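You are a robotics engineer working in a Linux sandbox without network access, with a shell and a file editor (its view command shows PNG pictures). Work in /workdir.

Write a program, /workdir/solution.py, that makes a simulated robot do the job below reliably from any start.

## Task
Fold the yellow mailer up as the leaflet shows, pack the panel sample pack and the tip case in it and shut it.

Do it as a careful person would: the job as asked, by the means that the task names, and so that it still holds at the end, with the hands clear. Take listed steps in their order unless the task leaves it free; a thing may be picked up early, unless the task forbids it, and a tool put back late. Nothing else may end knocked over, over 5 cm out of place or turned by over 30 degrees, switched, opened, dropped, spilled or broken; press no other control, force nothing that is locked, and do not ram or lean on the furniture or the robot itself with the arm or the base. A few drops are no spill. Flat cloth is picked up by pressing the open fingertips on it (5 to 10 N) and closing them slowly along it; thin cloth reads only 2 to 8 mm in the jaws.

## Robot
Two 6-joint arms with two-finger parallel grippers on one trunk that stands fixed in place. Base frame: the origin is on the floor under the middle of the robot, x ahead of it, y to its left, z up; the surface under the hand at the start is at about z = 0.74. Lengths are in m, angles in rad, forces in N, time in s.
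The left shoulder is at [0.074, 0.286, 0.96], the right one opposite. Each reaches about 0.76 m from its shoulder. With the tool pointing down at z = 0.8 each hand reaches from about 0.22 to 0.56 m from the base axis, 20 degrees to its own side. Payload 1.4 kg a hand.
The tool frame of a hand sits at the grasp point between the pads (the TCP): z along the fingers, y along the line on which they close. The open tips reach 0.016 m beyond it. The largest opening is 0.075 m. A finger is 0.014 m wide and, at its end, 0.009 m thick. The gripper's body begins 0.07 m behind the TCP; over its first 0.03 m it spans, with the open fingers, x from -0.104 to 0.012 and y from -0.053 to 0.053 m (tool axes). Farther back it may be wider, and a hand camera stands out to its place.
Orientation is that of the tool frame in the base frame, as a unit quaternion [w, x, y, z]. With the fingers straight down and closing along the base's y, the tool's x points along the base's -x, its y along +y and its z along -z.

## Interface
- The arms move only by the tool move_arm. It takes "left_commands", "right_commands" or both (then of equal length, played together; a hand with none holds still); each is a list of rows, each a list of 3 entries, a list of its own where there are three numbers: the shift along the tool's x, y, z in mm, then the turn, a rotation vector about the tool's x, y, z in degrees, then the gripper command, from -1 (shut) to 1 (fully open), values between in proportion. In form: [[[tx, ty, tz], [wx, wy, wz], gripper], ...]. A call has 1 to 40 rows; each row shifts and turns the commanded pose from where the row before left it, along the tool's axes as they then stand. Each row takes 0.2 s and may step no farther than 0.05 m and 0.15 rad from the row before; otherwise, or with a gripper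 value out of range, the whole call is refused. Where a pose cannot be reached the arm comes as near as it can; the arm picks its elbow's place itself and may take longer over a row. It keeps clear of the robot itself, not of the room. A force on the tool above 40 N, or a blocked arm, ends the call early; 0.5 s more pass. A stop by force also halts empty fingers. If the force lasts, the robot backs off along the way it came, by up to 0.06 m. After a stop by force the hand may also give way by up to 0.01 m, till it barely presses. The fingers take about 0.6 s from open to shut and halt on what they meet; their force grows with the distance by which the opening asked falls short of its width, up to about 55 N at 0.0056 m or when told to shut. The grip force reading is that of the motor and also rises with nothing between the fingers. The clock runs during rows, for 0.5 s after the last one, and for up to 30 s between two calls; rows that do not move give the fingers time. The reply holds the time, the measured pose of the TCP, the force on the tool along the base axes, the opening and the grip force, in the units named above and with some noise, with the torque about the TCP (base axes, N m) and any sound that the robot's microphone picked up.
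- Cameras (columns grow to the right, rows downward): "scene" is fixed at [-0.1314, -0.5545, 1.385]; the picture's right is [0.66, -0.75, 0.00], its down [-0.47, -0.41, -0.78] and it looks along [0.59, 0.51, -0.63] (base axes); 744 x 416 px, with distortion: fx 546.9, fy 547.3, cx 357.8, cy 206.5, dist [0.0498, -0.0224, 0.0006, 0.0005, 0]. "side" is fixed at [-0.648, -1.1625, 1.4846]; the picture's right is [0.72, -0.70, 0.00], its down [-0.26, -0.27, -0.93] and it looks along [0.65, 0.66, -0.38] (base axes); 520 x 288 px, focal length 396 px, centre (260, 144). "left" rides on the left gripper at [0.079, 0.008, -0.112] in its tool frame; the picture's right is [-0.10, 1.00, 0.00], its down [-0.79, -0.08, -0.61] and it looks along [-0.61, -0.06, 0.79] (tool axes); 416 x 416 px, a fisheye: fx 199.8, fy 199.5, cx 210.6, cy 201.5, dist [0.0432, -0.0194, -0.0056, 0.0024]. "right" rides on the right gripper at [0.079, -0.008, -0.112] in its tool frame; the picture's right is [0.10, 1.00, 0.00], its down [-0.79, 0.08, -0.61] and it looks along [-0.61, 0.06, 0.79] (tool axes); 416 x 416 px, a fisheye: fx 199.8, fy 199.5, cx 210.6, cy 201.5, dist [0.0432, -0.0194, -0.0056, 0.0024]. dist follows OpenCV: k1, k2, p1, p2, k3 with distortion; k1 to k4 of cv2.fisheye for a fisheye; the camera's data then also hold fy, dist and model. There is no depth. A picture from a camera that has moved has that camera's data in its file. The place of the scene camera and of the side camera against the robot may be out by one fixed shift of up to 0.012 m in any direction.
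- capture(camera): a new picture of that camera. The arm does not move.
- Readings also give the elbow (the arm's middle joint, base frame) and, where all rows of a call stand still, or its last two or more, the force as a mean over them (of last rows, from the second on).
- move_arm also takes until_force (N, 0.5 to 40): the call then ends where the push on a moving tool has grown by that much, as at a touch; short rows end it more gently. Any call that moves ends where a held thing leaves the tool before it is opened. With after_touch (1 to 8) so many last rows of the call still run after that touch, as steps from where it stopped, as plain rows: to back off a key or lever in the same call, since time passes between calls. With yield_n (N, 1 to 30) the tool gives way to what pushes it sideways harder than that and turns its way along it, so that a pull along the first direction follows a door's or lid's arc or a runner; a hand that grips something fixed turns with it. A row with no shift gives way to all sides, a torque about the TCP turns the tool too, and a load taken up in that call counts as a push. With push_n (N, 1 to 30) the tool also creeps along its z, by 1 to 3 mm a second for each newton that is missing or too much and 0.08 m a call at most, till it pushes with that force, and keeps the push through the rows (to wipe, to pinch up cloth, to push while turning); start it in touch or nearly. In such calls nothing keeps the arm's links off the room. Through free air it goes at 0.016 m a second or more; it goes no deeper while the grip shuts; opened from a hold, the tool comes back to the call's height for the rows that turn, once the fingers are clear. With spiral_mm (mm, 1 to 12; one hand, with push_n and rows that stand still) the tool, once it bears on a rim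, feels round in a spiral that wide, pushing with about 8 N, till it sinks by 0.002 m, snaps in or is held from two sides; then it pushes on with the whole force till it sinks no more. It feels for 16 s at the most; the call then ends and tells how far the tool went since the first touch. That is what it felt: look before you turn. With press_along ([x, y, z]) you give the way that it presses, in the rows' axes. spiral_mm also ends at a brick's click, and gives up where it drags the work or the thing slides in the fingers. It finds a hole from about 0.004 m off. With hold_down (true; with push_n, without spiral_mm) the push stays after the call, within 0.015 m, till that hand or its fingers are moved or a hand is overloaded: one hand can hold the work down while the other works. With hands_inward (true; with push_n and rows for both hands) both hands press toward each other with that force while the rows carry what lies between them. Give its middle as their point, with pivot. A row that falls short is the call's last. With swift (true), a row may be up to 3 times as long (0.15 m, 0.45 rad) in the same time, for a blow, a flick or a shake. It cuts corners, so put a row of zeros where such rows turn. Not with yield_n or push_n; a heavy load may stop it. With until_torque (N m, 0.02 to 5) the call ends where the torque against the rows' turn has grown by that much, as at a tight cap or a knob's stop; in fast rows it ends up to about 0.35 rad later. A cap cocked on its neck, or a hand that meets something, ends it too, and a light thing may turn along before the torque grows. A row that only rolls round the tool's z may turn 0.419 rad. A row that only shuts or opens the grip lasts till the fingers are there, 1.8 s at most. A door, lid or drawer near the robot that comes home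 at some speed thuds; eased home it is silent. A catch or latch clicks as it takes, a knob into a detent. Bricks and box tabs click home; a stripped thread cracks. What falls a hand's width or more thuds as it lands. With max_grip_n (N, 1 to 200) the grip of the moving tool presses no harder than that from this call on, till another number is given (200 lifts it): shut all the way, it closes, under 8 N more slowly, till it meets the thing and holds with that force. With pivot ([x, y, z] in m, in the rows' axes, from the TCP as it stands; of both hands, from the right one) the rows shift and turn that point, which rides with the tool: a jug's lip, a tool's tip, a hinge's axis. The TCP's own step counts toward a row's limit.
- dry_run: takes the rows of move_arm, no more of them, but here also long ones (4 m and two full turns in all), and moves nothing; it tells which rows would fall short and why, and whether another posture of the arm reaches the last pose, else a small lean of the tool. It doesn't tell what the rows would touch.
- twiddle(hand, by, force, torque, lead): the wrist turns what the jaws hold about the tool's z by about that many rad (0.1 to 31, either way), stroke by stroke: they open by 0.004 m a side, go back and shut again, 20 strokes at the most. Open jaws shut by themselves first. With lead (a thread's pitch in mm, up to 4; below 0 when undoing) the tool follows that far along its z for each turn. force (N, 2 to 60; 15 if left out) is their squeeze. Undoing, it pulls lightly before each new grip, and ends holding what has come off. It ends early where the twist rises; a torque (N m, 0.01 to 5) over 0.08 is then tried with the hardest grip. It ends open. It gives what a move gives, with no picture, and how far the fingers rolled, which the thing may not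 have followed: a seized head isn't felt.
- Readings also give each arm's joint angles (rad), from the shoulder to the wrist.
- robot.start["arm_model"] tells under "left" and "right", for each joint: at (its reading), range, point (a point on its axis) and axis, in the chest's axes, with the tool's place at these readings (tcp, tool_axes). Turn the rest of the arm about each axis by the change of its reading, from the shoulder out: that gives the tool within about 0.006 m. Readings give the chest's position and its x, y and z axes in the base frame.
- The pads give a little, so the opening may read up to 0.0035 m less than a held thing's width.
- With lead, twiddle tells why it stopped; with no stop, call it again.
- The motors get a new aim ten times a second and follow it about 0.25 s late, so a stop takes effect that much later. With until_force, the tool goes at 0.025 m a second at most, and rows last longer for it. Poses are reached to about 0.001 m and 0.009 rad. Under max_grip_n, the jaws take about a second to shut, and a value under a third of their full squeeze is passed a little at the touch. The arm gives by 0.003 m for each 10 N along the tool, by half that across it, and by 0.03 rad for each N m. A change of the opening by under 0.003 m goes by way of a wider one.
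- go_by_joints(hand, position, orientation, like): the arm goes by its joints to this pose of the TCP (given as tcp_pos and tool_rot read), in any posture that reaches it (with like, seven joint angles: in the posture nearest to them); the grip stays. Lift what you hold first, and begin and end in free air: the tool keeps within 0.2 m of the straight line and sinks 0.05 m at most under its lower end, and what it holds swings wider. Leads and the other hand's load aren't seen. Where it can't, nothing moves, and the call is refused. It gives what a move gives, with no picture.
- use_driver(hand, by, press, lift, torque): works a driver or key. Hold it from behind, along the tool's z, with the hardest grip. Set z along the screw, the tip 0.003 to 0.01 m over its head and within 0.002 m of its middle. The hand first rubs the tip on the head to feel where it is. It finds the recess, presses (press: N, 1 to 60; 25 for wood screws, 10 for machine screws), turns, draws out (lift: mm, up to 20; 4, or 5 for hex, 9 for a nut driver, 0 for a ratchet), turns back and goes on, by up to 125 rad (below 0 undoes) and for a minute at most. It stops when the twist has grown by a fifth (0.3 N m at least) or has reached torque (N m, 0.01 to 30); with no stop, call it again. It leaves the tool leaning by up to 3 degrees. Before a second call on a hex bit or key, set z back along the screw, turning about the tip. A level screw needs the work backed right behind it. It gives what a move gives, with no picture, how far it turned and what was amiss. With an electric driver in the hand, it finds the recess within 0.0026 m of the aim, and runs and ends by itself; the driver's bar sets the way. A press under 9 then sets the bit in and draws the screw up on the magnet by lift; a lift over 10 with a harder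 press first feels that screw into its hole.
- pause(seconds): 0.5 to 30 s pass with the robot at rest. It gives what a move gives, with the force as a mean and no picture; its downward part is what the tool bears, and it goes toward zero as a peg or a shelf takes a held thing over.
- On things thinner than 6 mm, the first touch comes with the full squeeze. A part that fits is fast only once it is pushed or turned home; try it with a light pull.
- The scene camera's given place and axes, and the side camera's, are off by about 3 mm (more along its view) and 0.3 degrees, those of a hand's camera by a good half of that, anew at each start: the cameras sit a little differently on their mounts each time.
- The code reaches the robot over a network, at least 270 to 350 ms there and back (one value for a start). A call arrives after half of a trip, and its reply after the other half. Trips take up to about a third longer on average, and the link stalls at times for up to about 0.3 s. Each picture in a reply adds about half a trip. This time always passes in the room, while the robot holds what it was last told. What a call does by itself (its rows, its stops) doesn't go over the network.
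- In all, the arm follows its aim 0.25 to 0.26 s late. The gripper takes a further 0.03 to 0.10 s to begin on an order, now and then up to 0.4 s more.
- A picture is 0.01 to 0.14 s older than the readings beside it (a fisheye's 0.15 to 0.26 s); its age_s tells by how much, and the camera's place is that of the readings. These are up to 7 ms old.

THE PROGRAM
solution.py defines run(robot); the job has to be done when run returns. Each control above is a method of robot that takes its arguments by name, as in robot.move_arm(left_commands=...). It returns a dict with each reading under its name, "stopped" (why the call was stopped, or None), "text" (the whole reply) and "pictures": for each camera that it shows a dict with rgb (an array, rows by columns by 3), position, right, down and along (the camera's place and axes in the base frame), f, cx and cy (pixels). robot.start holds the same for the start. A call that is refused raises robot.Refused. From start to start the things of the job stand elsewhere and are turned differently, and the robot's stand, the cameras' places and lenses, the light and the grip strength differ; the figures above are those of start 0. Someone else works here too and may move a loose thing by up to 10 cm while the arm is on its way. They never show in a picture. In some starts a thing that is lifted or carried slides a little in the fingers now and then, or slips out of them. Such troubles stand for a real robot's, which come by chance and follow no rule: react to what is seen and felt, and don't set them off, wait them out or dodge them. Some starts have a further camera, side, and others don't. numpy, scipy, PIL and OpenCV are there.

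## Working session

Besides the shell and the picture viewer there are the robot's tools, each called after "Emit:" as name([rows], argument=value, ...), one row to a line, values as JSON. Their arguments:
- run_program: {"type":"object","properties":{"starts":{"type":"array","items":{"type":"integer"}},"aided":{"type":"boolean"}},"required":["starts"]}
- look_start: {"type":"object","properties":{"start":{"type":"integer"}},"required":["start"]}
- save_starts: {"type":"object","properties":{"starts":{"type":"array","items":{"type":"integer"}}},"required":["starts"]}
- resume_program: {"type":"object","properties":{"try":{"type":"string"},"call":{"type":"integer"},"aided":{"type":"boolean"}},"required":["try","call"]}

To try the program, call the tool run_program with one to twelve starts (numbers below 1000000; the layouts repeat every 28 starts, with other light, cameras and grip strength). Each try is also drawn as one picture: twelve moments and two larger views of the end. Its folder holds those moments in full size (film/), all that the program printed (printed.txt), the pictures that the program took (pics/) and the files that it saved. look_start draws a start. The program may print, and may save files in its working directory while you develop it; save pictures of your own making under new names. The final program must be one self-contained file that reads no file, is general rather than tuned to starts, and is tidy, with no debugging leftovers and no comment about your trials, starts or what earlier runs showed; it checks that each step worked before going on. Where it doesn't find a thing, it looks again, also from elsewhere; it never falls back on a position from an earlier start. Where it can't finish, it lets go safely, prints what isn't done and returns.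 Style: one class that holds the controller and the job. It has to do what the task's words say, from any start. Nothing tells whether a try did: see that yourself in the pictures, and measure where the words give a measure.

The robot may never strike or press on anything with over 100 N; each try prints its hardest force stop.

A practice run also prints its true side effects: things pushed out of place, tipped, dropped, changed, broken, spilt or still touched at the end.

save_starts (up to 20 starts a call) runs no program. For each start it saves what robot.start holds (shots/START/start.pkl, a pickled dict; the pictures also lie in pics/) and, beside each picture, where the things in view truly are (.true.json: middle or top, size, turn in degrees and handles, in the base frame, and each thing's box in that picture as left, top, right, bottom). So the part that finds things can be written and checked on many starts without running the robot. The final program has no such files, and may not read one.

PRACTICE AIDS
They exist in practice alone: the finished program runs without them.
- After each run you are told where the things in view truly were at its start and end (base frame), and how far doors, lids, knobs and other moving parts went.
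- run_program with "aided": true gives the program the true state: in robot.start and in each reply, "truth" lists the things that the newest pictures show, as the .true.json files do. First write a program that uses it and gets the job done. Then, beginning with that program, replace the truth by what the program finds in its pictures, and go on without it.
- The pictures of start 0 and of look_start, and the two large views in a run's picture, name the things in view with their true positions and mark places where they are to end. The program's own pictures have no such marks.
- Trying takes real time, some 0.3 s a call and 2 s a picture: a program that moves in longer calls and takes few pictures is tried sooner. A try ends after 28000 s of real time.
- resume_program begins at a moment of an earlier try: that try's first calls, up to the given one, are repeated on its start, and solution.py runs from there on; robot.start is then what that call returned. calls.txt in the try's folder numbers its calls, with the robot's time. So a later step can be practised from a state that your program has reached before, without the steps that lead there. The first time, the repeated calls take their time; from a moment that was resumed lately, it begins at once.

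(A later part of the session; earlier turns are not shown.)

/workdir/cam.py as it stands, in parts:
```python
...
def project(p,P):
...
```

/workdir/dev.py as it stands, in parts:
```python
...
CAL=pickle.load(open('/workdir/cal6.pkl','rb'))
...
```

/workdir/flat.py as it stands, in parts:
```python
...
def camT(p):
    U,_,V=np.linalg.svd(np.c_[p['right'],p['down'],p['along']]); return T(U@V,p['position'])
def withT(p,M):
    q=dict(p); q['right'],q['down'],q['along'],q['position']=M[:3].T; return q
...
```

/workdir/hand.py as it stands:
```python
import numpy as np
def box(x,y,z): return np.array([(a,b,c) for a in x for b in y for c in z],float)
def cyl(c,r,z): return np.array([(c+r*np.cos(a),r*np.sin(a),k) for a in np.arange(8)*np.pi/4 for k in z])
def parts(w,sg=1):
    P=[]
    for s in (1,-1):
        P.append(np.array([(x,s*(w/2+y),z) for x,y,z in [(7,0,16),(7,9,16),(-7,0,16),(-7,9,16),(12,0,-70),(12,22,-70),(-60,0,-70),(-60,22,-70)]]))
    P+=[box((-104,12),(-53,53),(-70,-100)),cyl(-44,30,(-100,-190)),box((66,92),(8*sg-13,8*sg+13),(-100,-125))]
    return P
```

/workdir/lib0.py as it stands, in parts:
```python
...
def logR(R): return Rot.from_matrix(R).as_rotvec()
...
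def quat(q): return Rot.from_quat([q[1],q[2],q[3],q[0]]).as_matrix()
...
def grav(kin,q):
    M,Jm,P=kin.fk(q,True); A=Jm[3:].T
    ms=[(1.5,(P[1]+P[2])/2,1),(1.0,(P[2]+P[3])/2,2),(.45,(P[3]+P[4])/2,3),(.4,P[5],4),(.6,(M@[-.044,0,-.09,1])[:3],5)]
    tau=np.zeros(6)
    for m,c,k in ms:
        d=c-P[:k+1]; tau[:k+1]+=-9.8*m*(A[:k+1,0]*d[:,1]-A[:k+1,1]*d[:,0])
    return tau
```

Emit:
run_program(starts=[6], aided=true)

```text
start 6: the program ran to its end; ended at 29 s after 14 calls; force stops 0; side effects: none; picture: runs/030_start6/film.png
truly, at the start (base frame, m): yellow mailer middle [0.323, -0.022, 0.741], turned -117.0 degrees; panel sample pack middle [0.323, 0.189, 0.749], turned 59.0 degrees; yellow mailer inside top [0.327, -0.024, 0.743], turned -117.0 degrees; tip case middle [0.482, 0.252, 0.748], turned -38.0 degrees; yellow mailer right front ear middle [0.2, -0.081, 0.741], turned to -0.0 degrees (shut 90.0, open 0.0); yellow mailer front wall middle [0.249, 0.016, 0.741], turned to 0.0 degrees (shut 90.0, open 0.0); yellow mailer right outer wall middle [0.269, -0.127, 0.741], turned to -0.0 degrees (shut 90.0, open 0.0); yellow mailer right wall top middle [0.254, -0.156, 0.741], turned to 0.0 degrees (shut 90.0, open 0.0); yellow mailer left front ear middle [0.3, 0.112, 0.741], turned to -0.0 degrees (shut 90.0, open 0.0); yellow mailer right back ear middle [0.346, -0.156, 0.741], turned to 0.0 degrees (shut 90.0, open 0.0); yellow mailer back wall middle [0.397, -0.061, 0.741], turned to -0.0 degrees (shut 90.0, open 0.0); yellow mailer right inner wall middle [0.239, -0.185, 0.741], turned to 0.0 degrees (shut 90.0, open 0.0); yellow mailer left wall top middle [0.392, 0.112, 0.741], turned to 0.0 degrees (shut 90.0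, open 0.0); yellow mailer left inner wall middle [0.407, 0.141, 0.741], turned to 0.0 degrees (shut 90.0, open 0.0); yellow mailer left outer wall middle [0.377, 0.083, 0.741], turned to -0.0 degrees (shut 90.0, open 0.0); yellow mailer left back ear middle [0.446, 0.037, 0.741], turned to 0.0 degrees (shut 90.0, open 0.0)
truly, at the end (base frame, m): yellow mailer middle [0.323, -0.022, 0.741], turned -117.0 degrees; panel sample pack middle [0.323, 0.189, 0.749], turned 59.0 degrees; yellow mailer inside top [0.327, -0.024, 0.743], turned -117.0 degrees; tip case middle [0.482, 0.252, 0.748], turned -38.0 degrees; yellow mailer right back ear middle [0.346, -0.156, 0.741], turned to 0.0 degrees (shut 90.0, open 0.0); yellow mailer left outer wall middle [0.377, 0.083, 0.741], turned to -0.0 degrees (shut 90.0, open 0.0); yellow mailer left wall top middle [0.392, 0.112, 0.741], turned to 0.0 degrees (shut 90.0, open 0.0); yellow mailer left front ear middle [0.3, 0.112, 0.741], turned to -0.0 degrees (shut 90.0, open 0.0); yellow mailer right lid wing middle [0.425, -0.186, 0.741], turned to 0.0 degrees (shut 90.0, open 0.0); yellow mailer back wall middle [0.397, -0.061, 0.741], turned to -0.0 degrees (shut 90.0, open 0.0); yellow mailer left inner wall middle [0.407, 0.141, 0.741], turned to 0.0 degrees (shut 90.0, open 0.0); yellow mailer right outer wall middle [0.269, -0.127, 0.741], turned to -0.0 degrees (shut 90.0, open 0.0); yellow mailer left back ear middle [0.446, 0.037, 0.741], turned to 0.0 degrees (shut 90.0, open 0.0); yellow mailer right wall top middle [0.254, -0.156, 0.741], turned to 0.0 degrees (shut 90.0, open 0.0); yellow mailer lid middle [0.47, -0.098, 0.741], turned to -0.0 degrees (shut 90.0, open 0.0); yellow mailer front wall middle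 [0.249, 0.016, 0.741], turned to 0.0 degrees (shut 90.0, open 0.0)
truly, parts that move: yellow mailer right front ear turns from 90 (shut) to 0 (open) degrees: -0 at the start, -0 to -0 on the way, -0 at the end; yellow mailer front wall turns from 90 (shut) to 0 (open) degrees: 0 at the start, 0 to 0 on the way, 0 at the end; yellow mailer right outer wall turns from 90 (shut) to 0 (open) degrees: -0 at the start, -0 to -0 on the way, -0 at the end; yellow mailer right wall top turns from 90 (shut) to 0 (open) degrees: 0 at the start, 0 to 0 on the way, 0 at the end; yellow mailer left front ear turns from 90 (shut) to 0 (open) degrees: -0 at the start, -0 to -0 on the way, -0 at the end; yellow mailer right back ear turns from 90 (shut) to 0 (open) degrees: 0 at the start, 0 to 0 on the way, 0 at the end; yellow mailer back wall turns from 90 (shut) to 0 (open) degrees: -0 at the start, -0 to -0 on the way, -0 at the end; yellow mailer right inner wall turns from 90 (shut) to 0 (open) degrees: 0 at the start, 0 to 0 on the way, 0 at the end
```

```bash
cd /workdir; cat > handv.py <<'E'
from dev import *
from hand import parts
L=pickle.load(open('runs/030_start6/log.pkl','rb')); kin={h:Kin(L[0][1]['arm_model'][h]) for h in CAL}
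def true(h,r): q=np.array(r[h+'_joint angles'])[J]; y=CAL[h]; return kin[h].fk(q+y[:6]+y[12:18]*grav(kin[h],q))@T(rv(y[9:12]),y[6:9])
I=[]
for e in L:
    if e[0]!='pic': continue
    p=e[2]['pictures']['left']; r=e[3]
    X=T(quat(r['left_tool_rot']).T@camT(p)[:3,:3],(.079,.008,-.112)); q=withT(p,true('left',r)@X); M=true('right',r)
    im=cv2.resize(p['rgb'][:260,80:340],None,fx=2.5,fy=2.5,interpolation=cv2.INTER_CUBIC); im=(255*(im/255.)**.6).astype('u1')
    for V in parts(r['right_gripper_width']*1000,-1):
        uv=project(q,V/1000@M[:3,:3].T+M[:3,3])[0]; uv=(uv-[80,0]+.5)*2.5
        cv2.polylines(im,[cv2.convexHull(uv.astype('i4'))],True,(255,0,0),1)
    I.append(im)
cv2.imwrite('v/a.png',np.vstack([np.hstack(I[:3]),np.hstack(I[3:6])])[...,::-1])
E
python handv.py
```

```text
(no output)
```

View /workdir/v/a.png

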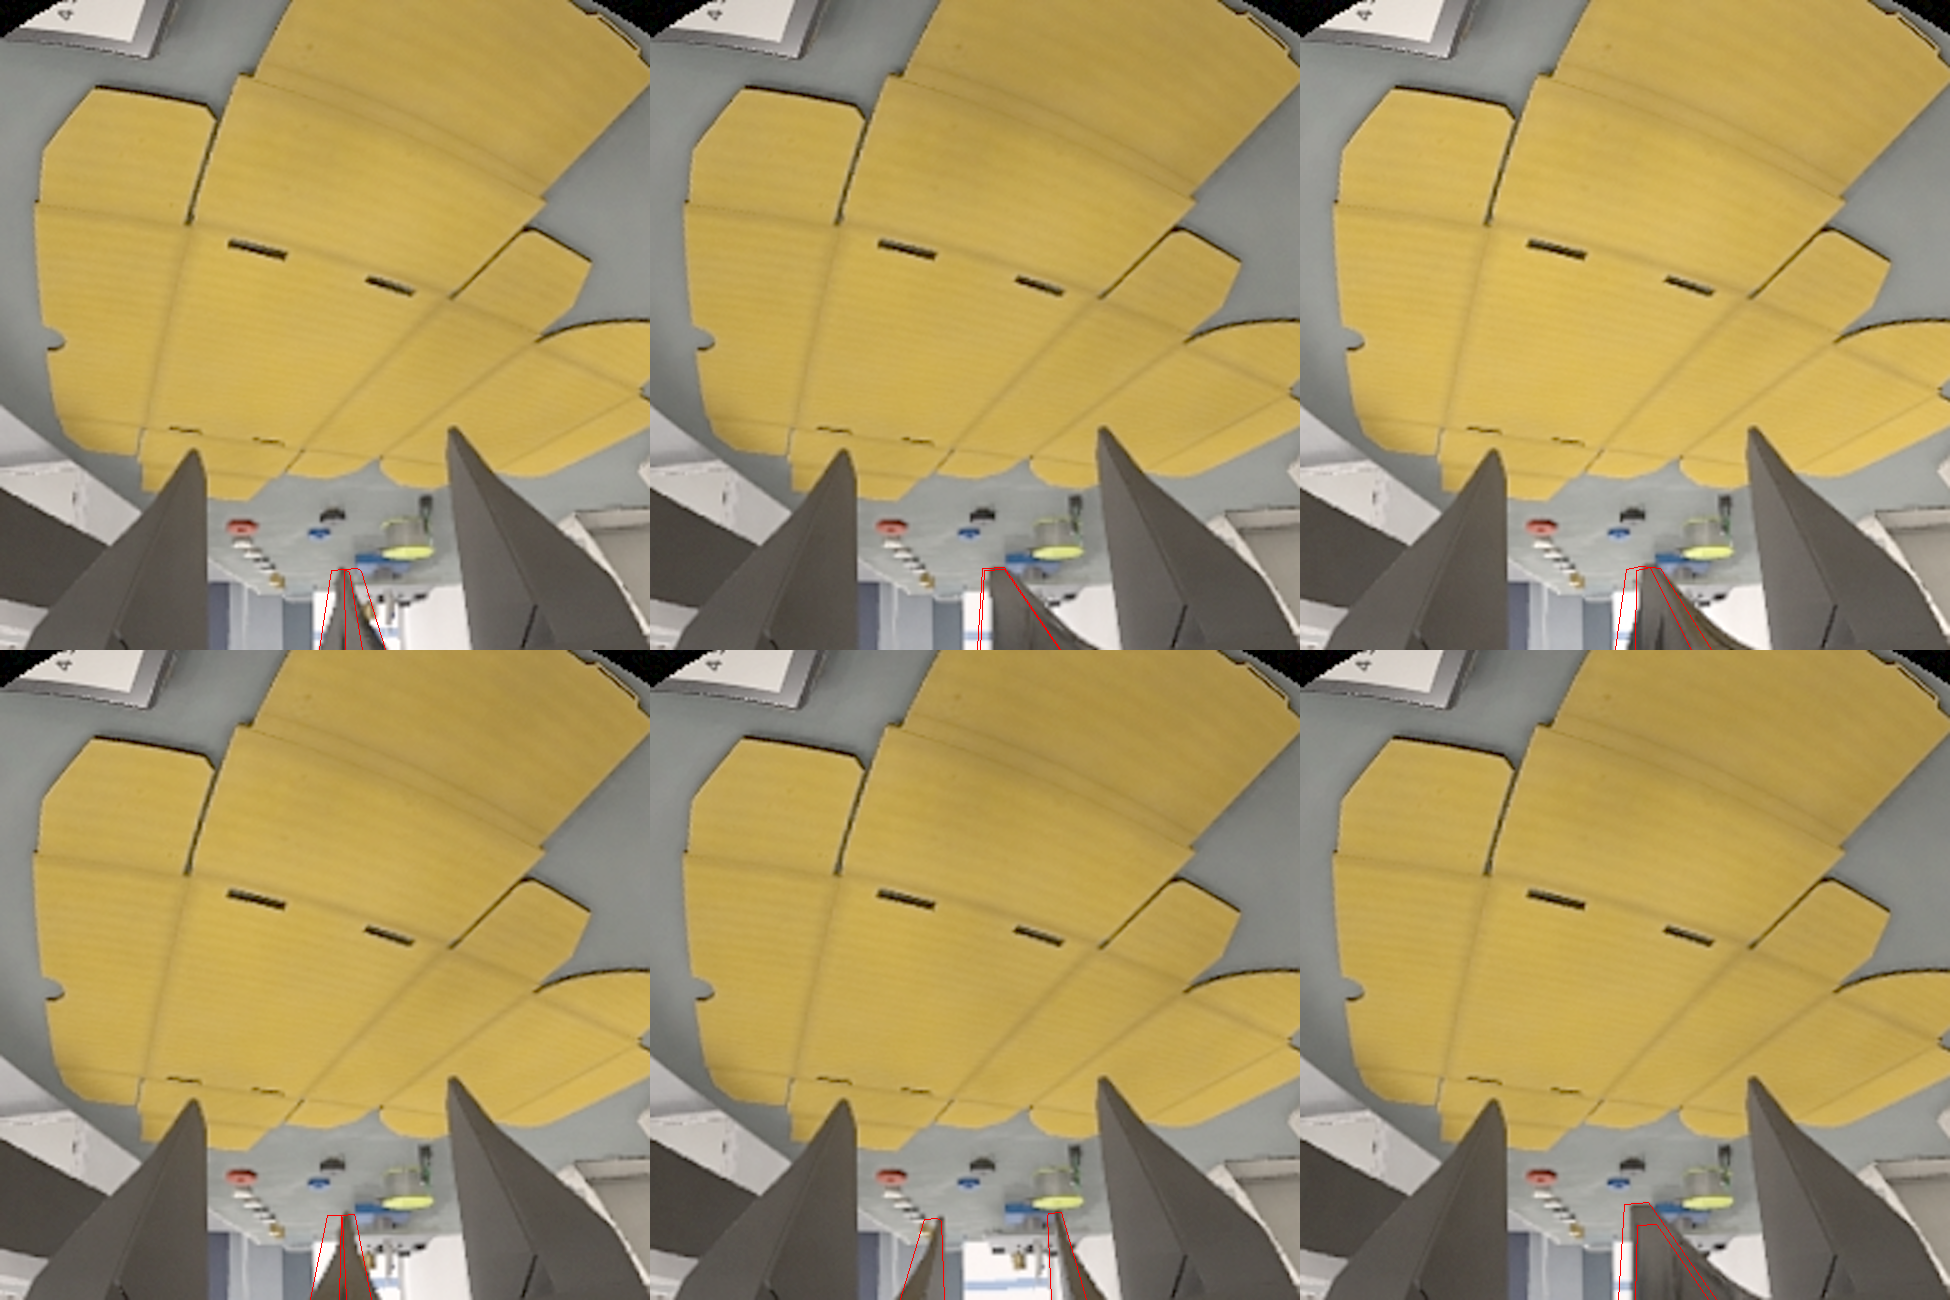

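```bash
cd /workdir
python - <<'E'
from dev import *
import json
np.set_printoptions(precision=2)
for run in ('007_start6','007_start32'):
  L=pickle.load(open(f'runs/{run}/log.pkl','rb')); kin={h:Kin(L[0][1]['arm_model'][h]) for h in CAL}
  for h in kin:
    X=[];E=[];X2=[]
    for e in L:
        if e[0]=='pic' and e[1]==h:
            r=e[3]; M=T(quat(r[h+'_tool_rot']),r[h+'_tcp_pos']); F=kin[h].fk(np.array(r[h+'_joint angles'])[J]); p=e[2]['pictures'][h]
            x=inv(M)@camT(p); X.append(np.r_[x[:3,3]*1000,np.degrees(logR(x[:3,:3]))]); x=inv(F)@camT(p); X2.append(np.r_[x[:3,3]*1000,np.degrees(logR(x[:3,:3]))]); x=inv(F)@M; E.append(np.r_[x[:3,3]*1000,np.degrees(logR(x[:3,:3]))])
    print(run,h,'X',np.mean(X,0),np.std(X,0),'\n   X2',np.mean(X2,0),np.std(X2,0),'\n   fk-read',np.mean(E,0),np.std(E,0))
print([ (k,v) for k,v in e[2].items() if k not in('pictures','truth')][:4],[(k,v) for k,v in p.items() if k!='rgb'])
for n in range(28):
    if n==7: continue
    S=pickle.load(open(f'shots/{n}/start.pkl','rb')); th={}
    for f in glob.glob(f'shots/{n}/pics/*.true.json'):
        for t in json.load(open(f))['things']: th[t['name']]=t
    o=''
    for k in ('tip case','panel sample pack'):
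        if k in th:
            t=th[k]; c=np.array(t['centre']); o+=f" {c[:2]} {t['yaw']:.0f} d={np.hypot(c[0]-.06,abs(c[1])-.3):.2f} {t['size']}" if n in(0,1) else f" {c[:2]} {t['yaw']:.0f} d={np.hypot(c[0]-.06,abs(c[1])-.3):.2f}"
    p=S['pictures']['left']; x=inv(T(quat(S['left_tool_rot']),S['left_tcp_pos']))@camT(p)
    print(n,o,th['yellow mailer']['foot_top_z'],th['yellow mailer']['size'][0],round(S['chest position'][2],2),(x[:3,3]*1000).round())
E
```

```text
007_start6 right X [  78.89   -7.89 -112.67  -30.58  -27.73   81.12] [1.03 0.99 0.65 0.09 0.1  0.1 ] 
   X2 [  78.83   -7.94 -112.43  -30.57  -27.72   81.1 ] [0.94 0.71 0.57 0.08 0.05 0.08] 
   fk-read [-0.04 -0.03  0.25  0.01  0.   -0.02] [0.7  0.59 0.48 0.09 0.08 0.07]
007_start6 left X [  78.72    7.23 -113.06  -28.47  -31.38   91.79] [1.24 1.04 0.9  0.07 0.09 0.1 ] 
   X2 [  78.52    7.21 -112.96  -28.41  -31.38   91.8 ] [1.16 0.87 0.7  0.07 0.08 0.06] 
   fk-read [-0.12 -0.11  0.15  0.04  0.04  0.01] [0.51 0.71 0.52 0.07 0.07 0.09]
007_start32 right X [  78.82   -7.61 -112.5   -30.53  -27.73   81.07] [1.04 1.04 0.9  0.1  0.13 0.11] 
   X2 [  78.73   -7.81 -112.6   -30.56  -27.74   81.1 ] [0.8  0.8  0.65 0.07 0.12 0.1 ] 
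   fk-read [-0.13 -0.19 -0.13 -0.02 -0.02  0.02] [0.58 0.48 0.73 0.09 0.11 0.11]
007_start32 left X [  78.52    7.99 -112.39  -28.42  -31.37   91.76] [0.86 1.   0.86 0.12 0.08 0.08] 
   X2 [  78.59    7.89 -112.47  -28.4   -31.36   91.77] [0.67 1.06 0.72 0.09 0.06 0.07] 
   fk-read [ 0.13 -0.11 -0.05 -0.    0.03  0.01] [0.69 0.44 0.67 0.09 0.09 0.08]
[('stopped', None), ('text', 'taken'), ('taken', '')] [('position', array([0.5 , 0.12, 0.89])), ('right', array([ 0.96, -0.3 ,  0.01])), ('down', array([-0.12, -0.36,  0.92])), ('along', array([-0.27, -0.88, -0.38])), ('f', 199.8), ('cx', 210.6), ('cy', 201.5), ('fy', 199.5), ('dist', array([ 0.04, -0.02, -0.01,  0.  ])), ('model', 'fisheye'), ('age_s', 0.236)]
0  [ 0.6  -0.13] 121 d=0.56 [0.104, 0.026, 0.017] [0.49 0.06] 30 d=0.49 [0.066, 0.044, 0.018] [0.74, 0.743] 0.176 0.96 [  79.    9. -112.]
1  [ 0.51 -0.03] 100 d=0.52 [0.104, 0.026, 0.017] [ 0.62 -0.01] -141 d=0.64 [0.066, 0.044, 0.018] [0.74, 0.743] 0.176 0.96 [  79.    6. -112.]
2  [ 0.45 -0.11] 148 d=0.43 [ 0.33 -0.03] 83 d=0.38 [0.74, 0.743] 0.176 0.96 [  78.    6. -113.]
3  [ 0.63 -0.06] 105 d=0.62 [ 0.45 -0.02] 42 d=0.48 [0.74, 0.745] 0.176 0.96 [  79.    8. -115.]
4  [0.49 0.28] -126 d=0.43 [0.35 0.22] 174 d=0.30 [0.74, 0.748] 0.176 0.96 [  79.    8. -113.]
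5  [0.58 0.11] 145 d=0.55 [0.52 0.07] 154 d=0.51 [0.74, 0.743] 0.176 0.96 [  79.    8. -114.]
6  [0.48 0.25] -38 d=0.42 [0.32 0.19] 59 d=0.29 [0.74, 0.743] 0.176 0.96 [  79.    7. -112.]
8  [0.47 0.03] 135 d=0.49 [ 0.57 -0.2 ] 76 d=0.52 [0.74, 0.743] 0.176 0.96 [  79.    6. -113.]
9  [ 0.66 -0.07] 39 d=0.65 [0.49 0.11] -43 d=0.47 [0.74, 0.743] 0.176 0.96 [  79.    8. -114.]
10  [ 0.57 -0.11] 89 d=0.54 [0.42 0.04] 19 d=0.44 [0.74, 0.743] 0.176 0.96 [  78.    8. -112.]
11  [ 0.68 -0.05] -174 d=0.67 [0.51 0.08] -157 d=0.50 [0.74, 0.743] 0.176 0.96 [  77.    8. -115.]
12  [0.54 0.  ] 105 d=0.56 [0.39 0.01] -131 d=0.44 [0.74, 0.743] 0.176 0.96 [  77.    6. -112.]
13  [0.61 0.03] 167 d=0.62 [ 0.58 -0.09] -70 d=0.56 [0.74, 0.743] 0.176 0.96 [  77.    8. -113.]
14  [ 0.66 -0.07] 156 d=0.64 [ 0.53 -0.03] -98 d=0.54 [0.74, 0.743] 0.176 0.96 [  80.    5. -112.]
15  [ 0.58 -0.12] -136 d=0.55 [0.38 0.06] -88 d=0.40 [0.74, 0.746] 0.176 0.96 [  79.    7. -113.]
16  [ 0.52 -0.04] -121 d=0.53 [0.49 0.07] -80 d=0.49 [0.74, 0.743] 0.176 0.96 [  80.    9. -112.]
17  [ 0.65 -0.11] 110 d=0.62 [0.49 0.06] 113 d=0.50 [0.74, 0.743] 0.176 0.96 [  78.    9. -113.]
18  [ 0.56 -0.01] -94 d=0.58 [0.45 0.13] -23 d=0.42 [0.74, 0.743] 0.176 0.96 [  78.    9. -113.]
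19  [0.56 0.35] 23 d=0.50 [0.51 0.27] -19 d=0.45 [0.74, 0.743] 0.176 0.96 [  79.    7. -112.]
20  [ 0.55 -0.12] -175 d=0.52 [ 0.47 -0.05] 54 d=0.47 [0.74, 0.743] 0.176 0.96 [  79.    9. -113.]
21  [ 0.33 -0.  ] -165 d=0.40 [ 0.48 -0.07] -57 d=0.48 [0.74, 0.743] 0.176 0.96 [  77.    7. -112.]
22  [0.35 0.06] -68 d=0.37 [ 0.54 -0.1 ] 53 d=0.52 [0.74, 0.743] 0.176 0.96 [  78.   10. -113.]
23  [0.49 0.03] 39 d=0.51 [ 0.58 -0.09] 38 d=0.57 [0.74, 0.743] 0.176 0.96 [  77.    8. -114.]
24  [ 0.74 -0.1 ] 7 d=0.71 [0.55 0.12] 170 d=0.52 [0.74, 0.743] 0.176 0.96 [  81.    6. -111.]
25  [0.67 0.01] -128 d=0.67 [0.62 0.09] 174 d=0.60 [0.74, 0.743] 0.176 0.96 [  78.    6. -114.]
26  [ 0.55 -0.1 ] -139 d=0.53 [ 0.47 -0.03] -151 d=0.49 [0.74, 0.743] 0.176 0.96 [  78.    8. -113.]
27  [ 0.6 -0.1] 159 d=0.58 [ 0.52 -0.02] -46 d=0.54 [0.74, 0.743] 0.176 0.96 [  78.    7. -112.]
```

```bash
mkdir -p /workdir/src; cd /workdir; cat > src/a_head.py <<'E'
"""Fold a roll-end mailer, pack two items in it and shut it, with two arms.

Lengths are in mm and angles in degrees unless a name says otherwise. The box frame sits
on the table under the middle of the mailer's floor, x to its right, y toward its lid.
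The right hand works on the side x > 0 and the left hand on the side x < 0.
"""
import re
import time

import cv2
import numpy as np
from scipy import ndimage
from scipy.spatial.transform import Rotation

HAND = {-1: "left", 1: "right"}
JOINTS = [0, 1, 3, 4, 5, 6]
UP = np.array([0.0, 0.0, 1.0])
TIP = 16.0
CARD = 2.7
TABLE_GUESS = 740.0


def mirrored(half):
    return half + [(-x, y) for x, y in half[::-1]]


# Panels of the flat blank: parent, direction away from the crease, place of the crease
# along that direction, outline. A name that ends in + or - tells the side of the box.
PANELS = {
    "floor": (None, (0, 0), 0, mirrored([(88.2, -54), (88.2, 54)])),
    "front": ("floor", (0, -1), 54, mirrored([(4, -102.5), (9, -106), (11, -112.4), (85, -112.4), (85, -54)])),
    "back": ("floor", (0, 1), 54, mirrored([(85, 54), (85, 113.1)])),
    "lid": ("back", (0, 1), 113.1, mirrored([(77, 113.1), (77, 217.6)])),
    "tuck": ("lid", (0, 1), 217.6,
             mirrored([(72, 217.6), (72, 251), (70.5, 259), (66.2, 265.4), (60, 269.7), (52, 271.2)])),
}
EAR = [(85, 56.8), (131, 57), (134, 60), (134, 96.5), (110, 109.5), (85, 111)]
for _sign, _end in ((1, "+"), (-1, "-")):
    for _name, _parent, _crease, _outline in (
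            ("front ear", "front", 85, [(x, -y) for x, y in EAR]),
            ("back ear", "back", 85, EAR),
            ("outer", "floor", 88.2, [(88.2, -55.3), (147.2, -55.3), (147.2, 55.3), (88.2, 55.3)]),
            ("top", "outer" + _end, 147.2, [(147.2, -51), (154.2, -51), (154.2, 51), (147.2, 51)]),
            ("inner", "top" + _end, 154.2,
             [(154.2, -51), (211, -48), (211, -38), (214, -36), (214, -20), (211, -18),
              (211, 18), (214, 20), (214, 36), (211, 38), (211, 48), (154.2, 51)]),
            ("wing", "lid", 77, [(77, 115.5), (95, 122.5), (105, 131), (115, 143), (126.3, 160),
                                 (126.3, 194.5), (77, 211.8)])):
        PANELS[_name + _end] = (_parent, (_sign, 0), _crease, [(_sign * x, y) for x, y in _outline])
INDEX = {name: i for i, name in enumerate(PANELS)}

# Layout of the estimated state: per arm, joint offsets, joint sag and camera mount; the
# error of the picture in hand; the box's x, y, z and yaw; the angle of every crease.
ARM = {-1: slice(0, 18), 1: slice(18, 36)}
SHOT = slice(36, 42)
BOX = slice(42, 46)
FOLD = 46
ARM_SPREAD = [.02, .015, .015, .03, .03, .04] + [1e-4, .002, .004, .015, .008, 1e-4] + [1.5] * 3 + [.003] * 3
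SHOT_SPREAD = [.6] * 3 + [.004] * 3


def turn(vector):
    """Rotation matrix of a rotation vector in radians."""
    angle = np.linalg.norm(vector)
    if angle < 1e-12:
        return np.eye(3)
    x, y, z = np.asarray(vector) / angle
    k = np.array([[0, -z, y], [z, 0, -x], [-y, x, 0]])
    return np.eye(3) + np.sin(angle) * k + (1 - np.cos(angle)) * k @ k


def turn_vector(rotation):
    return Rotation.from_matrix(rotation).as_rotvec()


def frame(rotation=np.eye(3), place=(0, 0, 0)):
    pose = np.eye(4)
    pose[:3, :3], pose[:3, 3] = rotation, place
    return pose


def inverse(pose):
    return frame(pose[:3, :3].T, -pose[:3, :3].T @ pose[:3, 3])


def apply(pose, points):
    return np.asarray(points, float) @ pose[:3, :3].T + pose[:3, 3]


def planar(x, y, z, yaw):
    return frame(turn(UP * np.radians(yaw)), (x, y, z))


def blend(a, b, share):
    rotation = a[:3, :3] @ turn(share * turn_vector(a[:3, :3].T @ b[:3, :3]))
    return frame(rotation, a[:3, 3] + share * (b[:3, 3] - a[:3, 3]))


def polar(angle):
    return np.array([np.cos(np.radians(angle)), np.sin(np.radians(angle))])


def wrap(angle):
    return (angle + 180) % 360 - 180


def tool(tip, facing, lean=(0, 0), across=0.0):
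    """Pose of a hand that points down, with its fingertips at `tip`.

    `facing` is the heading of the side that carries the camera, `lean` tips the wrist toward
    (x, y) by that many degrees, and `across` moves the point meant along the jaws' line.
    """
    rotation = turn(np.cross(UP, np.radians([*lean, 0]))) @ turn(UP * np.radians(facing)) @ np.diag([1., -1, -1])
    return frame(rotation, np.asarray(tip, float) - rotation @ (0, across, TIP))


class Unfinished(Exception):
    """Raised where the job cannot go on."""


class MailerJob:
    def __init__(self, robot):
        self.robot = robot
        self.reading = robot.start
        self.arms = {side: self.read_arm(robot.start["arm_model"][name]) for side, name in HAND.items()}
        self.command = {side: self.forward(side, self.joints(side)) for side in HAND}
        self.opening = {side: 75.0 for side in HAND}
        self.mounts = {side: [] for side in HAND}
        self.state = np.zeros(FOLD + len(PANELS))
        self.state[BOX] = 350, 0, TABLE_GUESS, -90
        spread = ARM_SPREAD * 2 + SHOT_SPREAD + [100, 100, 8, 50] + [.3] * len(PANELS)
        self.cov = np.diag(np.square(spread))
        self.build_card_model()
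        self.setup()
E
cat > src/b_kin.py <<'E'

    # ------------------------------------------------------------------ kinematics

    def read_arm(self, model):
        chest = frame(np.array(self.reading["chest axes"]).T, np.array(self.reading["chest position"]) * 1000)
        axes = np.array(model["axis"])[JOINTS] @ chest[:3, :3].T
        hand = frame(Rotation.from_matrix(np.array(model["tool_axes"]).T).as_matrix(), np.array(model["tcp"]) * 1000)
        return {"zero": np.array(model["at"])[JOINTS], "range": np.array(model["range"])[JOINTS],
                "points": apply(chest, np.array(model["point"])[JOINTS] * 1000),
                "axes": axes / np.linalg.norm(axes, axis=1)[:, None], "hand": chest @ hand}

    def joints(self, side):
        return np.array(self.reading[HAND[side] + "_joint angles"])[JOINTS]

    def chain(self, side, joints):
        """Pose of the TCP, and the points and axes of the joints."""
        arm, pose, points, axes = self.arms[side], np.eye(4), [], []
        for point, axis, angle in zip(arm["points"], arm["axes"], joints - arm["zero"]):
            points.append(pose[:3, :3] @ point + pose[:3, 3])
            axes.append(pose[:3, :3] @ axis)
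            rotation = turn(axis * angle)
            pose = pose @ frame(rotation, point - rotation @ point)
        return pose @ arm["hand"], np.array(points), np.array(axes)

    def forward(self, side, joints):
        return self.chain(side, joints)[0]

    def solve(self, side, goal, joints, margin=0.03):
        """Joint angles nearest to a pose, and by how much (about mm) they miss it."""
        low, high = self.arms[side]["range"].T
        miss = np.inf
        for _ in range(40):
            pose, points, axes = self.chain(side, joints)
            error = np.r_[goal[:3, 3] - pose[:3, 3], 200 * turn_vector(goal[:3, :3] @ pose[:3, :3].T)]
            before, miss = miss, np.linalg.norm(error)
            if miss < 0.02 or abs(before - miss) < 0.01:
                break
            jacobian = np.vstack([np.cross(axes, pose[:3, 3] - points).T, 200 * axes.T])
            step = np.linalg.solve(jacobian.T @ jacobian + 30 * np.eye(6), jacobian.T @ error)
            joints = np.clip(joints + step * min(1, 0.4 / np.abs(step).max()), low + margin, high - margin)
        return joints, miss

    def weight_torques(self, side, joints):
        pose, points, axes = self.chain(side, joints)
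        middles = [(points[1] + points[2]) / 2, (points[2] + points[3]) / 2, (points[3] + points[4]) / 2,
                   points[5], apply(pose, (-44, 0, -90))]
        torques = np.zeros(6)
        for link, (mass, middle) in enumerate(zip((1.5, 1.0, .45, .4, .6), middles), 2):
            lever = (middle - points[:link]) / 1000
            torques[:link] -= 9.8 * mass * (axes[:link, 0] * lever[:, 1] - axes[:link, 1] * lever[:, 0])
        return torques

    def joint_error(self, side, torques, state=None):
        """By how much the joints truly stand beyond their readings."""
        arm = (self.state if state is None else state)[ARM[side]]
        return arm[:6] + arm[6:12] * torques

    def true_pose(self, side):
        joints = self.joints(side)
        return self.forward(side, joints + self.joint_error(side, self.weight_torques(side, joints)))

    def box(self, state=None):
        return planar(*(self.state if state is None else state)[BOX])

    def where(self, side, across=0.0):
        """Place of the fingertips in the box frame."""
        return apply(inverse(self.box()) @ self.true_pose(side), (0, across, TIP))
E
cat > src/c_card.py <<'E'

    # ------------------------------------------------------------------ model of the card

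    def build_card_model(self):
        """A map of the blank's panels, samples along their edges and samples of their faces."""
        self.panel_map = np.full((800, 900), -1, np.int16)
        for i, (_, _, _, outline) in enumerate(PANELS.values()):
            cv2.fillPoly(self.panel_map, [np.int32(np.round((np.array(outline) + (225, 120)) * 2))], i)
        outlines = [(i, panel[3]) for i, panel in enumerate(PANELS.values())]
        owners, points, normals = [], [], []
        for i, outline in outlines:
            corners = np.array(outline, float)
            spin = np.sign(cv2.contourArea(corners.astype("f4"), True))
            for a, b in zip(corners, np.roll(corners, -1, 0)):
                length = np.linalg.norm(b - a)
                count = int(length / 6 + .3)
                for k in range(count):
                    owners.append(i)
                    points.append([*(a + (b - a) * (k + .5) / count), CARD / 2])
                    normals.append([spin * (b - a)[1] / length, -spin * (b - a)[0] / length, 0])
        cut = list(self.panel_at(np.array(points) + np.array(normals)) < 0)
        for x, outward in ((79.3, 1), (83.7, -1), (-79.3, -1), (-83.7, 1)):
            for y in (-35, -29, -23, 23, 29, 35):
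                owners.append(0)
                points.append([x, y, CARD / 2])
                normals.append([outward, 0, 0])
                cut.append(True)
        self.edge_owner, self.edge_point = np.array(owners), np.array(points)
        self.edge_normal, self.edge_cut = np.array(normals, float), np.array(cut)
        self.edge_slot = (self.edge_owner == 0) & self.edge_cut & (np.abs(self.edge_point[:, 1]) < 40)
        grid = np.array([(x, y, CARD / 2) for x in np.arange(-204, 205, 17) for y in np.arange(-106, 270, 17)])
        self.face_point = grid[self.panel_at(grid) >= 0]
        self.face_owner = self.panel_at(self.face_point)

    def panel_at(self, flat):
        column, row = np.int32(np.round((np.clip(flat[..., :2], (-224, -119), (224, 279)) + (225, 120)) * 2)).T
        return self.panel_map[row, column].T

    def panel_frames(self, state):
        """For each panel, the map from the flat blank to the box frame."""
        frames = [np.eye(4)]
        for (parent, way, crease, _), angle in zip(list(PANELS.values())[1:], state[FOLD + 1:]):
            rotation = turn(np.radians(angle) * np.array([way[1], -way[0], 0]))
            pivot = np.array([way[0] * crease, way[1] * crease, CARD / 2])
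            frames.append(frames[INDEX[parent]] @ frame(rotation, pivot - rotation @ pivot))
        return np.array(frames)

    @staticmethod
    def folded(frames, owners, flat):
        return np.einsum("nij,nj->ni", frames[owners, :3, :3], flat) + frames[owners, :3, 3]

    def first_hit(self, frames, eye, points, skip):
        """Share of the way from the eye to each point at which the sight line meets card."""
        rotations = frames[:, :3, :3]
        eyes = np.einsum("pji,pj->pi", rotations, eye - frames[:, :3, 3])
        rays = np.einsum("pji,nj->pni", rotations, points - eye)
        share = (CARD / 2 - eyes[:, None, 2]) / (rays[..., 2] + 1e-9)
        panels = np.arange(len(frames))[:, None]
        meets = (self.panel_at(eyes[:, None] + share[..., None] * rays) == panels) & (share > 0) & (panels != skip)
        return np.where(meets, share, np.inf).min(0)

    def angle(self, name):
        return self.state[FOLD + INDEX[name]]

    def loosen(self, index, spread, value=None):
        """Forget how well one entry of the state is known, and perhaps set it."""
        if value is not None:
            self.state[index] = value
            self.cov[index], self.cov[:, index] = 0, 0
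        self.cov[index, index] += spread ** 2

    def expect(self, name, angle, spread):
        self.loosen(FOLD + INDEX[name], spread, angle)

    def box_may_have_moved(self, shift, yaw):
        for offset, spread in ((0, shift), (1, shift), (3, yaw)):
            self.loosen(BOX.start + offset, spread)
E
cat > src/d_cam.py <<'E'

    # ------------------------------------------------------------------ pictures

    def snap(self, side):
        return self.make_shot(side, self.robot.capture(camera=HAND[side])["pictures"][HAND[side]])

    def make_shot(self, side, picture):
        """A hand camera's picture with all that is needed to measure in it."""
        joints = self.joints(side)
        axes = Rotation.from_matrix(np.c_[picture["right"], picture["down"], picture["along"]]).as_matrix()
        self.mounts[side].append(inverse(self.forward(side, joints)) @ frame(axes, np.array(picture["position"]) * 1000))
        rgb = picture["rgb"].astype("f4")
        shot = {"side": side, "joints": joints, "torques": self.weight_torques(side, joints), "rgb": rgb,
                "lens": picture, "mount": self.mount(side), "error": np.zeros(6)}
        shot["hidden"] = self.robot_mask(shot)
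        chroma = np.minimum(rgb[..., 0], rgb[..., 1]) - rgb[..., 2]
        shot["card"] = (chroma > .3 * rgb.max(2) + 6) & (rgb[..., 0] > rgb[..., 1])
        shot["yellow"] = cv2.GaussianBlur(chroma, (0, 0), .6) / (np.median(chroma[shot["card"]]) if shot["card"].any() else 100)
        return shot

    def mount(self, side):
        mounts = np.array(self.mounts[side])
        return frame(Rotation.from_matrix(mounts[:, :3, :3]).mean().as_matrix(), mounts[:, :3, 3].mean(0))

    def camera(self, shot, state=None, error=None):
        """True pose of a picture's camera in the base frame."""
        state = self.state if state is None else state
        side = shot["side"]
        hand = self.forward(side, shot["joints"] + self.joint_error(side, shot["torques"], state))
        error = state[ARM[side]][12:] + (shot["error"] if error is None else error)
        return hand @ shot["mount"] @ frame(turn(error[3:]), error[:3])

    @staticmethod
    def project(shot, points):
        """Pixels of points given in the camera's frame."""
        lens = shot["lens"]
        radius = np.hypot(points[..., 0], points[..., 1]) + 1e-9
        theta = np.minimum(np.arctan2(radius, points[..., 2]), 1.35)
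        scale = theta * np.polyval([*lens["dist"][::-1], 1], theta ** 2) / radius
        return points[..., :2] * scale[..., None] * (lens["f"], lens["fy"]) + (lens["cx"], lens["cy"])

    @staticmethod
    def lookup(image, pixels):
        column = np.clip(np.rint(pixels[..., 0]), 0, image.shape[1] - 1).astype(int)
        return image[np.clip(np.rint(pixels[..., 1]), 0, image.shape[0] - 1).astype(int), column]

    @staticmethod
    def hand_parts(side, opening):
        """Corners of the convex parts of a hand, in its tool frame."""
        def slabs(*levels):
            return np.array([(x, y, z) for xs, ys, z in levels for x in xs for y in ys], float)
        parts = []
        for sign in (1, -1):
            near, mid, far = (sign * (opening / 2 + np.array([0, t])) for t in (5, 17, 23))
            parts.append(slabs(((-7, 6), near, TIP), ((-45, 10), mid, -35)))
            parts.append(slabs(((-45, 10), mid, -35), ((-85, 12), far, -68)))
        parts.append(slabs(((-104, 12), (-53, 53), -70), ((-104, 12), (-53, 53), -100)))
        parts.append(slabs(((-76, -12), (-32, 32), -100), ((-76, -12), (-32, 32), -215)))
        lens = (-8 * side - 14, -8 * side + 14)
        parts.append(slabs(((-20, 96), lens, -105), ((-20, 96), lens, -138)))
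        return parts

    def robot_mask(self, shot):
        """Pixels that show the robot's hands or lie outside the lens's circle."""
        side, (rows, columns) = shot["side"], shot["rgb"].shape[:2]
        mask = np.ones((rows, columns), "u1")
        cv2.circle(mask, (columns // 2, rows // 2), int(.51 * rows), 0, -1)
        cv2.rectangle(mask, (0, 0), (columns - 1, rows - 1), 1, 3)
        width = {s: self.reading[HAND[s] + "_gripper_width"] * 1000 for s in HAND}
        parts = [apply(inverse(shot["mount"]), part) for part in self.hand_parts(side, width[side])[:6]]
        view, points = inverse(self.camera(shot)), self.chain(-side, self.joints(-side))[1]
        parts += [apply(view @ self.true_pose(-side), part) for part in self.hand_parts(-side, width[-side])]
        ball = np.vstack([np.eye(3), -np.eye(3)]) * 48
        parts += [apply(view, np.vstack([points[k] + ball, points[k + 1] + ball])) for k in (1, 2, 3, 4)]
        for part in parts:
            dense = np.vstack([(part[:, None] * t + part[None] * (1 - t)).reshape(-1, 3) for t in (0, .25, .5)])
            dense = dense[dense[:, 2] > .2 * np.linalg.norm(dense, axis=1)]
            if len(dense):
                cv2.fillConvexPoly(mask, cv2.convexHull(np.int32(self.project(shot, dense))), 1)
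        return cv2.dilate(mask, np.ones((5, 5), "u1")) > 0

    # ------------------------------------------------------------------ fitting the card to pictures

    def seen_edges(self, shot, state, error=None):
        """The edge samples that a picture should show: panels, flat places, pixels, outward normals."""
        view = inverse(self.camera(shot, state, error)) @ self.box(state)
        eye, frames, owners = inverse(view)[:3, 3], self.panel_frames(state), self.edge_owner
        rotations = frames[owners, :3, :3]
        sight = eye - self.folded(frames, owners, self.edge_point)
        distance = np.linalg.norm(sight, axis=1)
        sight = np.einsum("nji,nj->ni", rotations, sight / distance[:, None])
        flat = self.edge_point + np.sign(sight[:, 2:]) * UP * CARD / 2
        points = self.folded(frames, owners, flat)
        outward = np.einsum("nij,nj->ni", rotations, self.edge_normal)
        along = np.cross(rotations[:, :, 2], outward)
        pixels = self.project(shot, apply(view, points))
        tangent = self.project(shot, apply(view, points + .1 * along)) - pixels
        normal = np.c_[-tangent[:, 1], tangent[:, 0]] / (np.linalg.norm(tangent, axis=1)[:, None] + 1e-9)
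        normal *= np.sign(((self.project(shot, apply(view, points + .1 * outward)) - pixels) * normal).sum(1))[:, None]
        covered = self.first_hit(frames, eye, points - outward, owners) < 1
        backed = np.isfinite(self.first_hit(frames, eye, points + 3 * outward, owners))
        dark_rim = self.edge_cut & ((self.edge_normal * sight).sum(1) * CARD * shot["lens"]["f"] / distance > .8)
        good = ~covered & (~backed | dark_rim | self.edge_slot) & (np.abs(sight[:, 2]) > .13)
        good &= ~self.lookup(shot["hidden"], pixels) & (points[:, 2] > -1)
        return owners[good], flat[good], pixels[good], normal[good]

    def edge_strength(self, shot, pixels, normals, reach):
        """Offsets along the normals, and how sharply the yellow ends at each of them."""
        offsets = np.arange(-reach - 1, reach + 1.01, .5)
        line = (pixels[:, None] + offsets[None, :, None] * normals[:, None]).astype("f4")
        yellow = cv2.remap(shot["yellow"], line[..., 0], line[..., 1], cv2.INTER_LINEAR)
        drop = (yellow[:, :-4] - yellow[:, 4:]) * (yellow[:, :-4] > .35)
        return offsets[2:-2], np.where(self.lookup(shot["hidden"], line[:, 2:-2]), 0, drop)

    def fit(self, shot):
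        """Update the state from the card's edges in a picture. Gives the share of edges found."""
        for index, spread in zip(range(SHOT.start, SHOT.stop), SHOT_SPREAD):
            self.loosen(index, spread, 0)
        free = np.r_[ARM[shot["side"]], SHOT, BOX, FOLD + 1:len(self.state)]
        spreads, prior = np.sqrt(np.diag(self.cov)), np.linalg.inv(self.cov)
        state, information, found = self.state.copy(), prior, 0.0
        for widest in (20, 14, 10, 7, 5, 3, 3):
            owners, flat, pixels, normals = self.seen_edges(shot, state, state[SHOT])
            if len(owners) < 12:
                return 0.0
            jacobian = np.zeros((len(owners), len(state)))
            points = self.folded(self.panel_frames(state), owners, flat)
            view = inverse(self.camera(shot, state, state[SHOT])) @ self.box(state)
            for index in free:
                nudged, step = state.copy(), 1e-3 * spreads[index]
                nudged[index] += step
                if index > FOLD:
                    moved = apply(view, self.folded(self.panel_frames(nudged), owners, flat))
                else:
                    moved = apply(inverse(self.camera(shot, nudged, nudged[SHOT])) @ self.box(nudged), points)
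                jacobian[:, index] = ((self.project(shot, moved) - pixels) * normals).sum(1) / step
            reach = np.clip(2 + 3 * np.sqrt(((jacobian @ self.cov) * jacobian).sum(1)), 3, widest)
            offsets, drop = self.edge_strength(shot, pixels, normals, widest)
            weighted = np.minimum(drop, .3 + .3 * drop) * np.maximum(1 - .6 * (offsets / reach[:, None]) ** 2, 0)
            weighted[np.abs(offsets) > reach[:, None]] = 0
            best = np.clip(weighted.argmax(1), 2, len(offsets) - 3)[:, None] + np.arange(-2, 3)
            near = np.maximum(np.take_along_axis(drop, best, 1), 0) ** 3 + 1e-9
            miss, strong = (near * offsets[best]).sum(1) / near.sum(1), weighted.max(1) > .1
            change = np.zeros(len(state))
            for _ in range(5):
                weights = strong / (1 + ((miss - jacobian @ change) / np.maximum(.7, reach / 4)) ** 2) / 1.5 ** 2
                information = prior + (jacobian.T * weights) @ jacobian
                change = np.linalg.solve(information, jacobian.T @ (weights * miss) + prior @ (self.state - state))
            state += change
            found = np.mean(strong & (np.abs(miss - jacobian @ change) < 1.2))
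        if found > .5:
            cov = np.linalg.inv(information)
            self.state, self.cov, shot["error"] = state, (cov + cov.T) / 2, state[SHOT].copy()
        return found
E
cat > src/z_tail.py <<'E'

    def setup(self):
        pass


def run(robot):
    MailerJob(robot).run()
E
cat > mk.sh <<'E'
#!/bin/bash
cat /workdir/src/*.py > /workdir/job.py
E
chmod +x mk.sh; ./mk.sh
cat > t1.py <<'E'
import sys,pickle,types,time
from job import *
np.set_printoptions(suppress=True,precision=2,linewidth=200)
run=sys.argv[1]
L=pickle.load(open(f'runs/{run}/log.pkl','rb'))
j=MailerJob(types.SimpleNamespace(start=L[0][1]))
t=[t for t in L[0][1]['truth'] if t['name']=='yellow mailer'][0]; tr=np.array([t['centre'][0]*1000,t['centre'][1]*1000,740,t['yaw']])
j.state[BOX]=tr+[8,-6,0,3]
P=[(h,L[0][1]['pictures'][h],L[0][1]) for h in ('left','right')]+[(e[1],e[2]['pictures'][e[1]],e[3]) for e in L if e[0]=='pic' and e[1]!='scene']
order=[0,1]+[2+k+26*i for k in range(26) for i in (0,1)]
I=[]
for n,i in enumerate(order[:int(sys.argv[2])]):
    h,p,r=P[i]; side=1 if h=='right' else -1; j.reading=r; t0=time.time(); s=j.make_shot(side,p); w0=j.where(side); f=j.fit(s)
    tip=apply(inverse(j.box())@j.camera(s)@inverse(s['mount']@frame(turn(j.state[ARM[side]][15:]),j.state[ARM[side]][12:15])),(0,0,TIP))
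    print(h[0],round(f,2),'box err',j.state[BOX]-tr,'tip innov',tip-w0,round(time.time()-t0,2))
    if n in (0,1,2,3,4,5):
        im=cv2.resize(p['rgb'],None,fx=1.5,fy=1.5); im[cv2.resize(s['hidden'].astype('u1'),None,fx=1.5,fy=1.5)>0,2]=160
        for u in j.seen_edges(s,j.state)[2]: cv2.circle(im,np.int32((u+.5)*1.5),1,(255,0,0),-1)
        I.append(im)
print(j.state[:18]*np.r_[[1000]*12,1,1,1,[1000]*3]); print(j.state[18:36]*np.r_[[1000]*12,1,1,1,[1000]*3]); print(j.state[FOLD:])
cv2.imwrite('v/a.png',np.vstack([np.hstack(I[:3]),np.hstack(I[3:6])])[...,::-1])
E
python t1.py 007_start6 22
```

```text
l 0.99 box err [-5.18 -3.29 -2.34 -1.35] tip innov [ 7.26 -2.23  2.39] 0.87
r 0.96 box err [-1.19 -2.48 -1.08 -0.82] tip innov [ 0.59 -9.54 -2.5 ] 0.31
r 0.99 box err [ 1.96  0.43 -2.18 -0.07] tip innov [ 3.15  1.27 -0.44] 0.32
l 1.0 box err [ 1.21 -1.   -1.44 -0.05] tip innov [-4.38  0.45 -5.14] 0.33
r 0.95 box err [2.24 0.41 0.05 0.55] tip innov [ 3.33  5.07 -2.45] 0.28
l 0.99 box err [ 2.01  0.49 -0.38  0.56] tip innov [-1.2   0.67 -0.7 ] 0.28
r 1.0 box err [ 0.83 -0.15 -0.11  0.25] tip innov [-2.22  0.01 -0.11] 0.27
l 0.98 box err [ 1.11 -0.26 -0.68  0.2 ] tip innov [ 0.58 -0.45 -0.11] 0.26
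r 0.99 box err [ 1.54  0.43 -0.85  0.28] tip innov [ 0.75 -0.58 -1.03] 0.27
l 1.0 box err [ 1.64  0.61 -1.1   0.18] tip innov [-1.55  0.77 -0.67] 0.25
r 1.0 box err [ 1.49  0.63 -1.12  0.16] tip innov [ 0.17  0.28 -0.72] 0.33
l 0.78 box err [ 1.58  0.49 -1.33  0.14] tip innov [-0.54 -0.13  0.37] 0.27
r 0.99 box err [ 1.5   0.65 -0.97  0.13] tip innov [-0.05  0.42 -0.33] 0.25
l 1.0 box err [ 1.29  0.19 -0.34  0.15] tip innov [-1.14  2.54  0.33] 0.27
r 0.99 box err [ 0.7  -0.42 -0.12  0.09] tip innov [-0.99 -1.3  -0.65] 0.29
l 1.0 box err [-0.04  0.13  0.32  0.19] tip innov [-0.63  0.49  1.01] 0.26
r 1.0 box err [-0.74 -0.11  0.53  0.1 ] tip innov [-1.46  0.85  1.04] 0.27
l 0.99 box err [-1.22  0.68  0.3   0.18] tip innov [1.61 1.61 1.08] 0.27
r 0.99 box err [-1.37  0.8   0.6   0.16] tip innov [ 0.58  1.04 -0.49] 0.26
l 1.0 box err [-1.28  1.    0.47  0.13] tip innov [ 0.3  -1.11 -0.02] 0.25
r 0.96 box err [-0.96  1.45  0.44  0.18] tip innov [ 0.71  0.01 -1.23] 0.24
l 0.98 box err [-1.15  1.34  0.7   0.21] tip innov [-0.45  1.27  0.08] 0.27
[-21.09  -6.56  11.66   8.62 -11.96   4.97   0.     1.38  -1.05  17.6    2.29   0.     0.83  -0.11  -1.21  -1.75   1.71   0.79]
[ -3.01  -4.61  -3.37 -10.39 -26.74 -54.89   0.     1.13   1.3    6.17   5.65  -0.     2.88  -1.    -1.37  -2.14   1.49  -0.95]
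[ 0.    0.1  -0.66  0.11  0.03  0.12  0.04  0.04 -0.04 -0.04 -0.06  0.08 -0.08 -0.27 -0.13 -0.11 -0.07]
```

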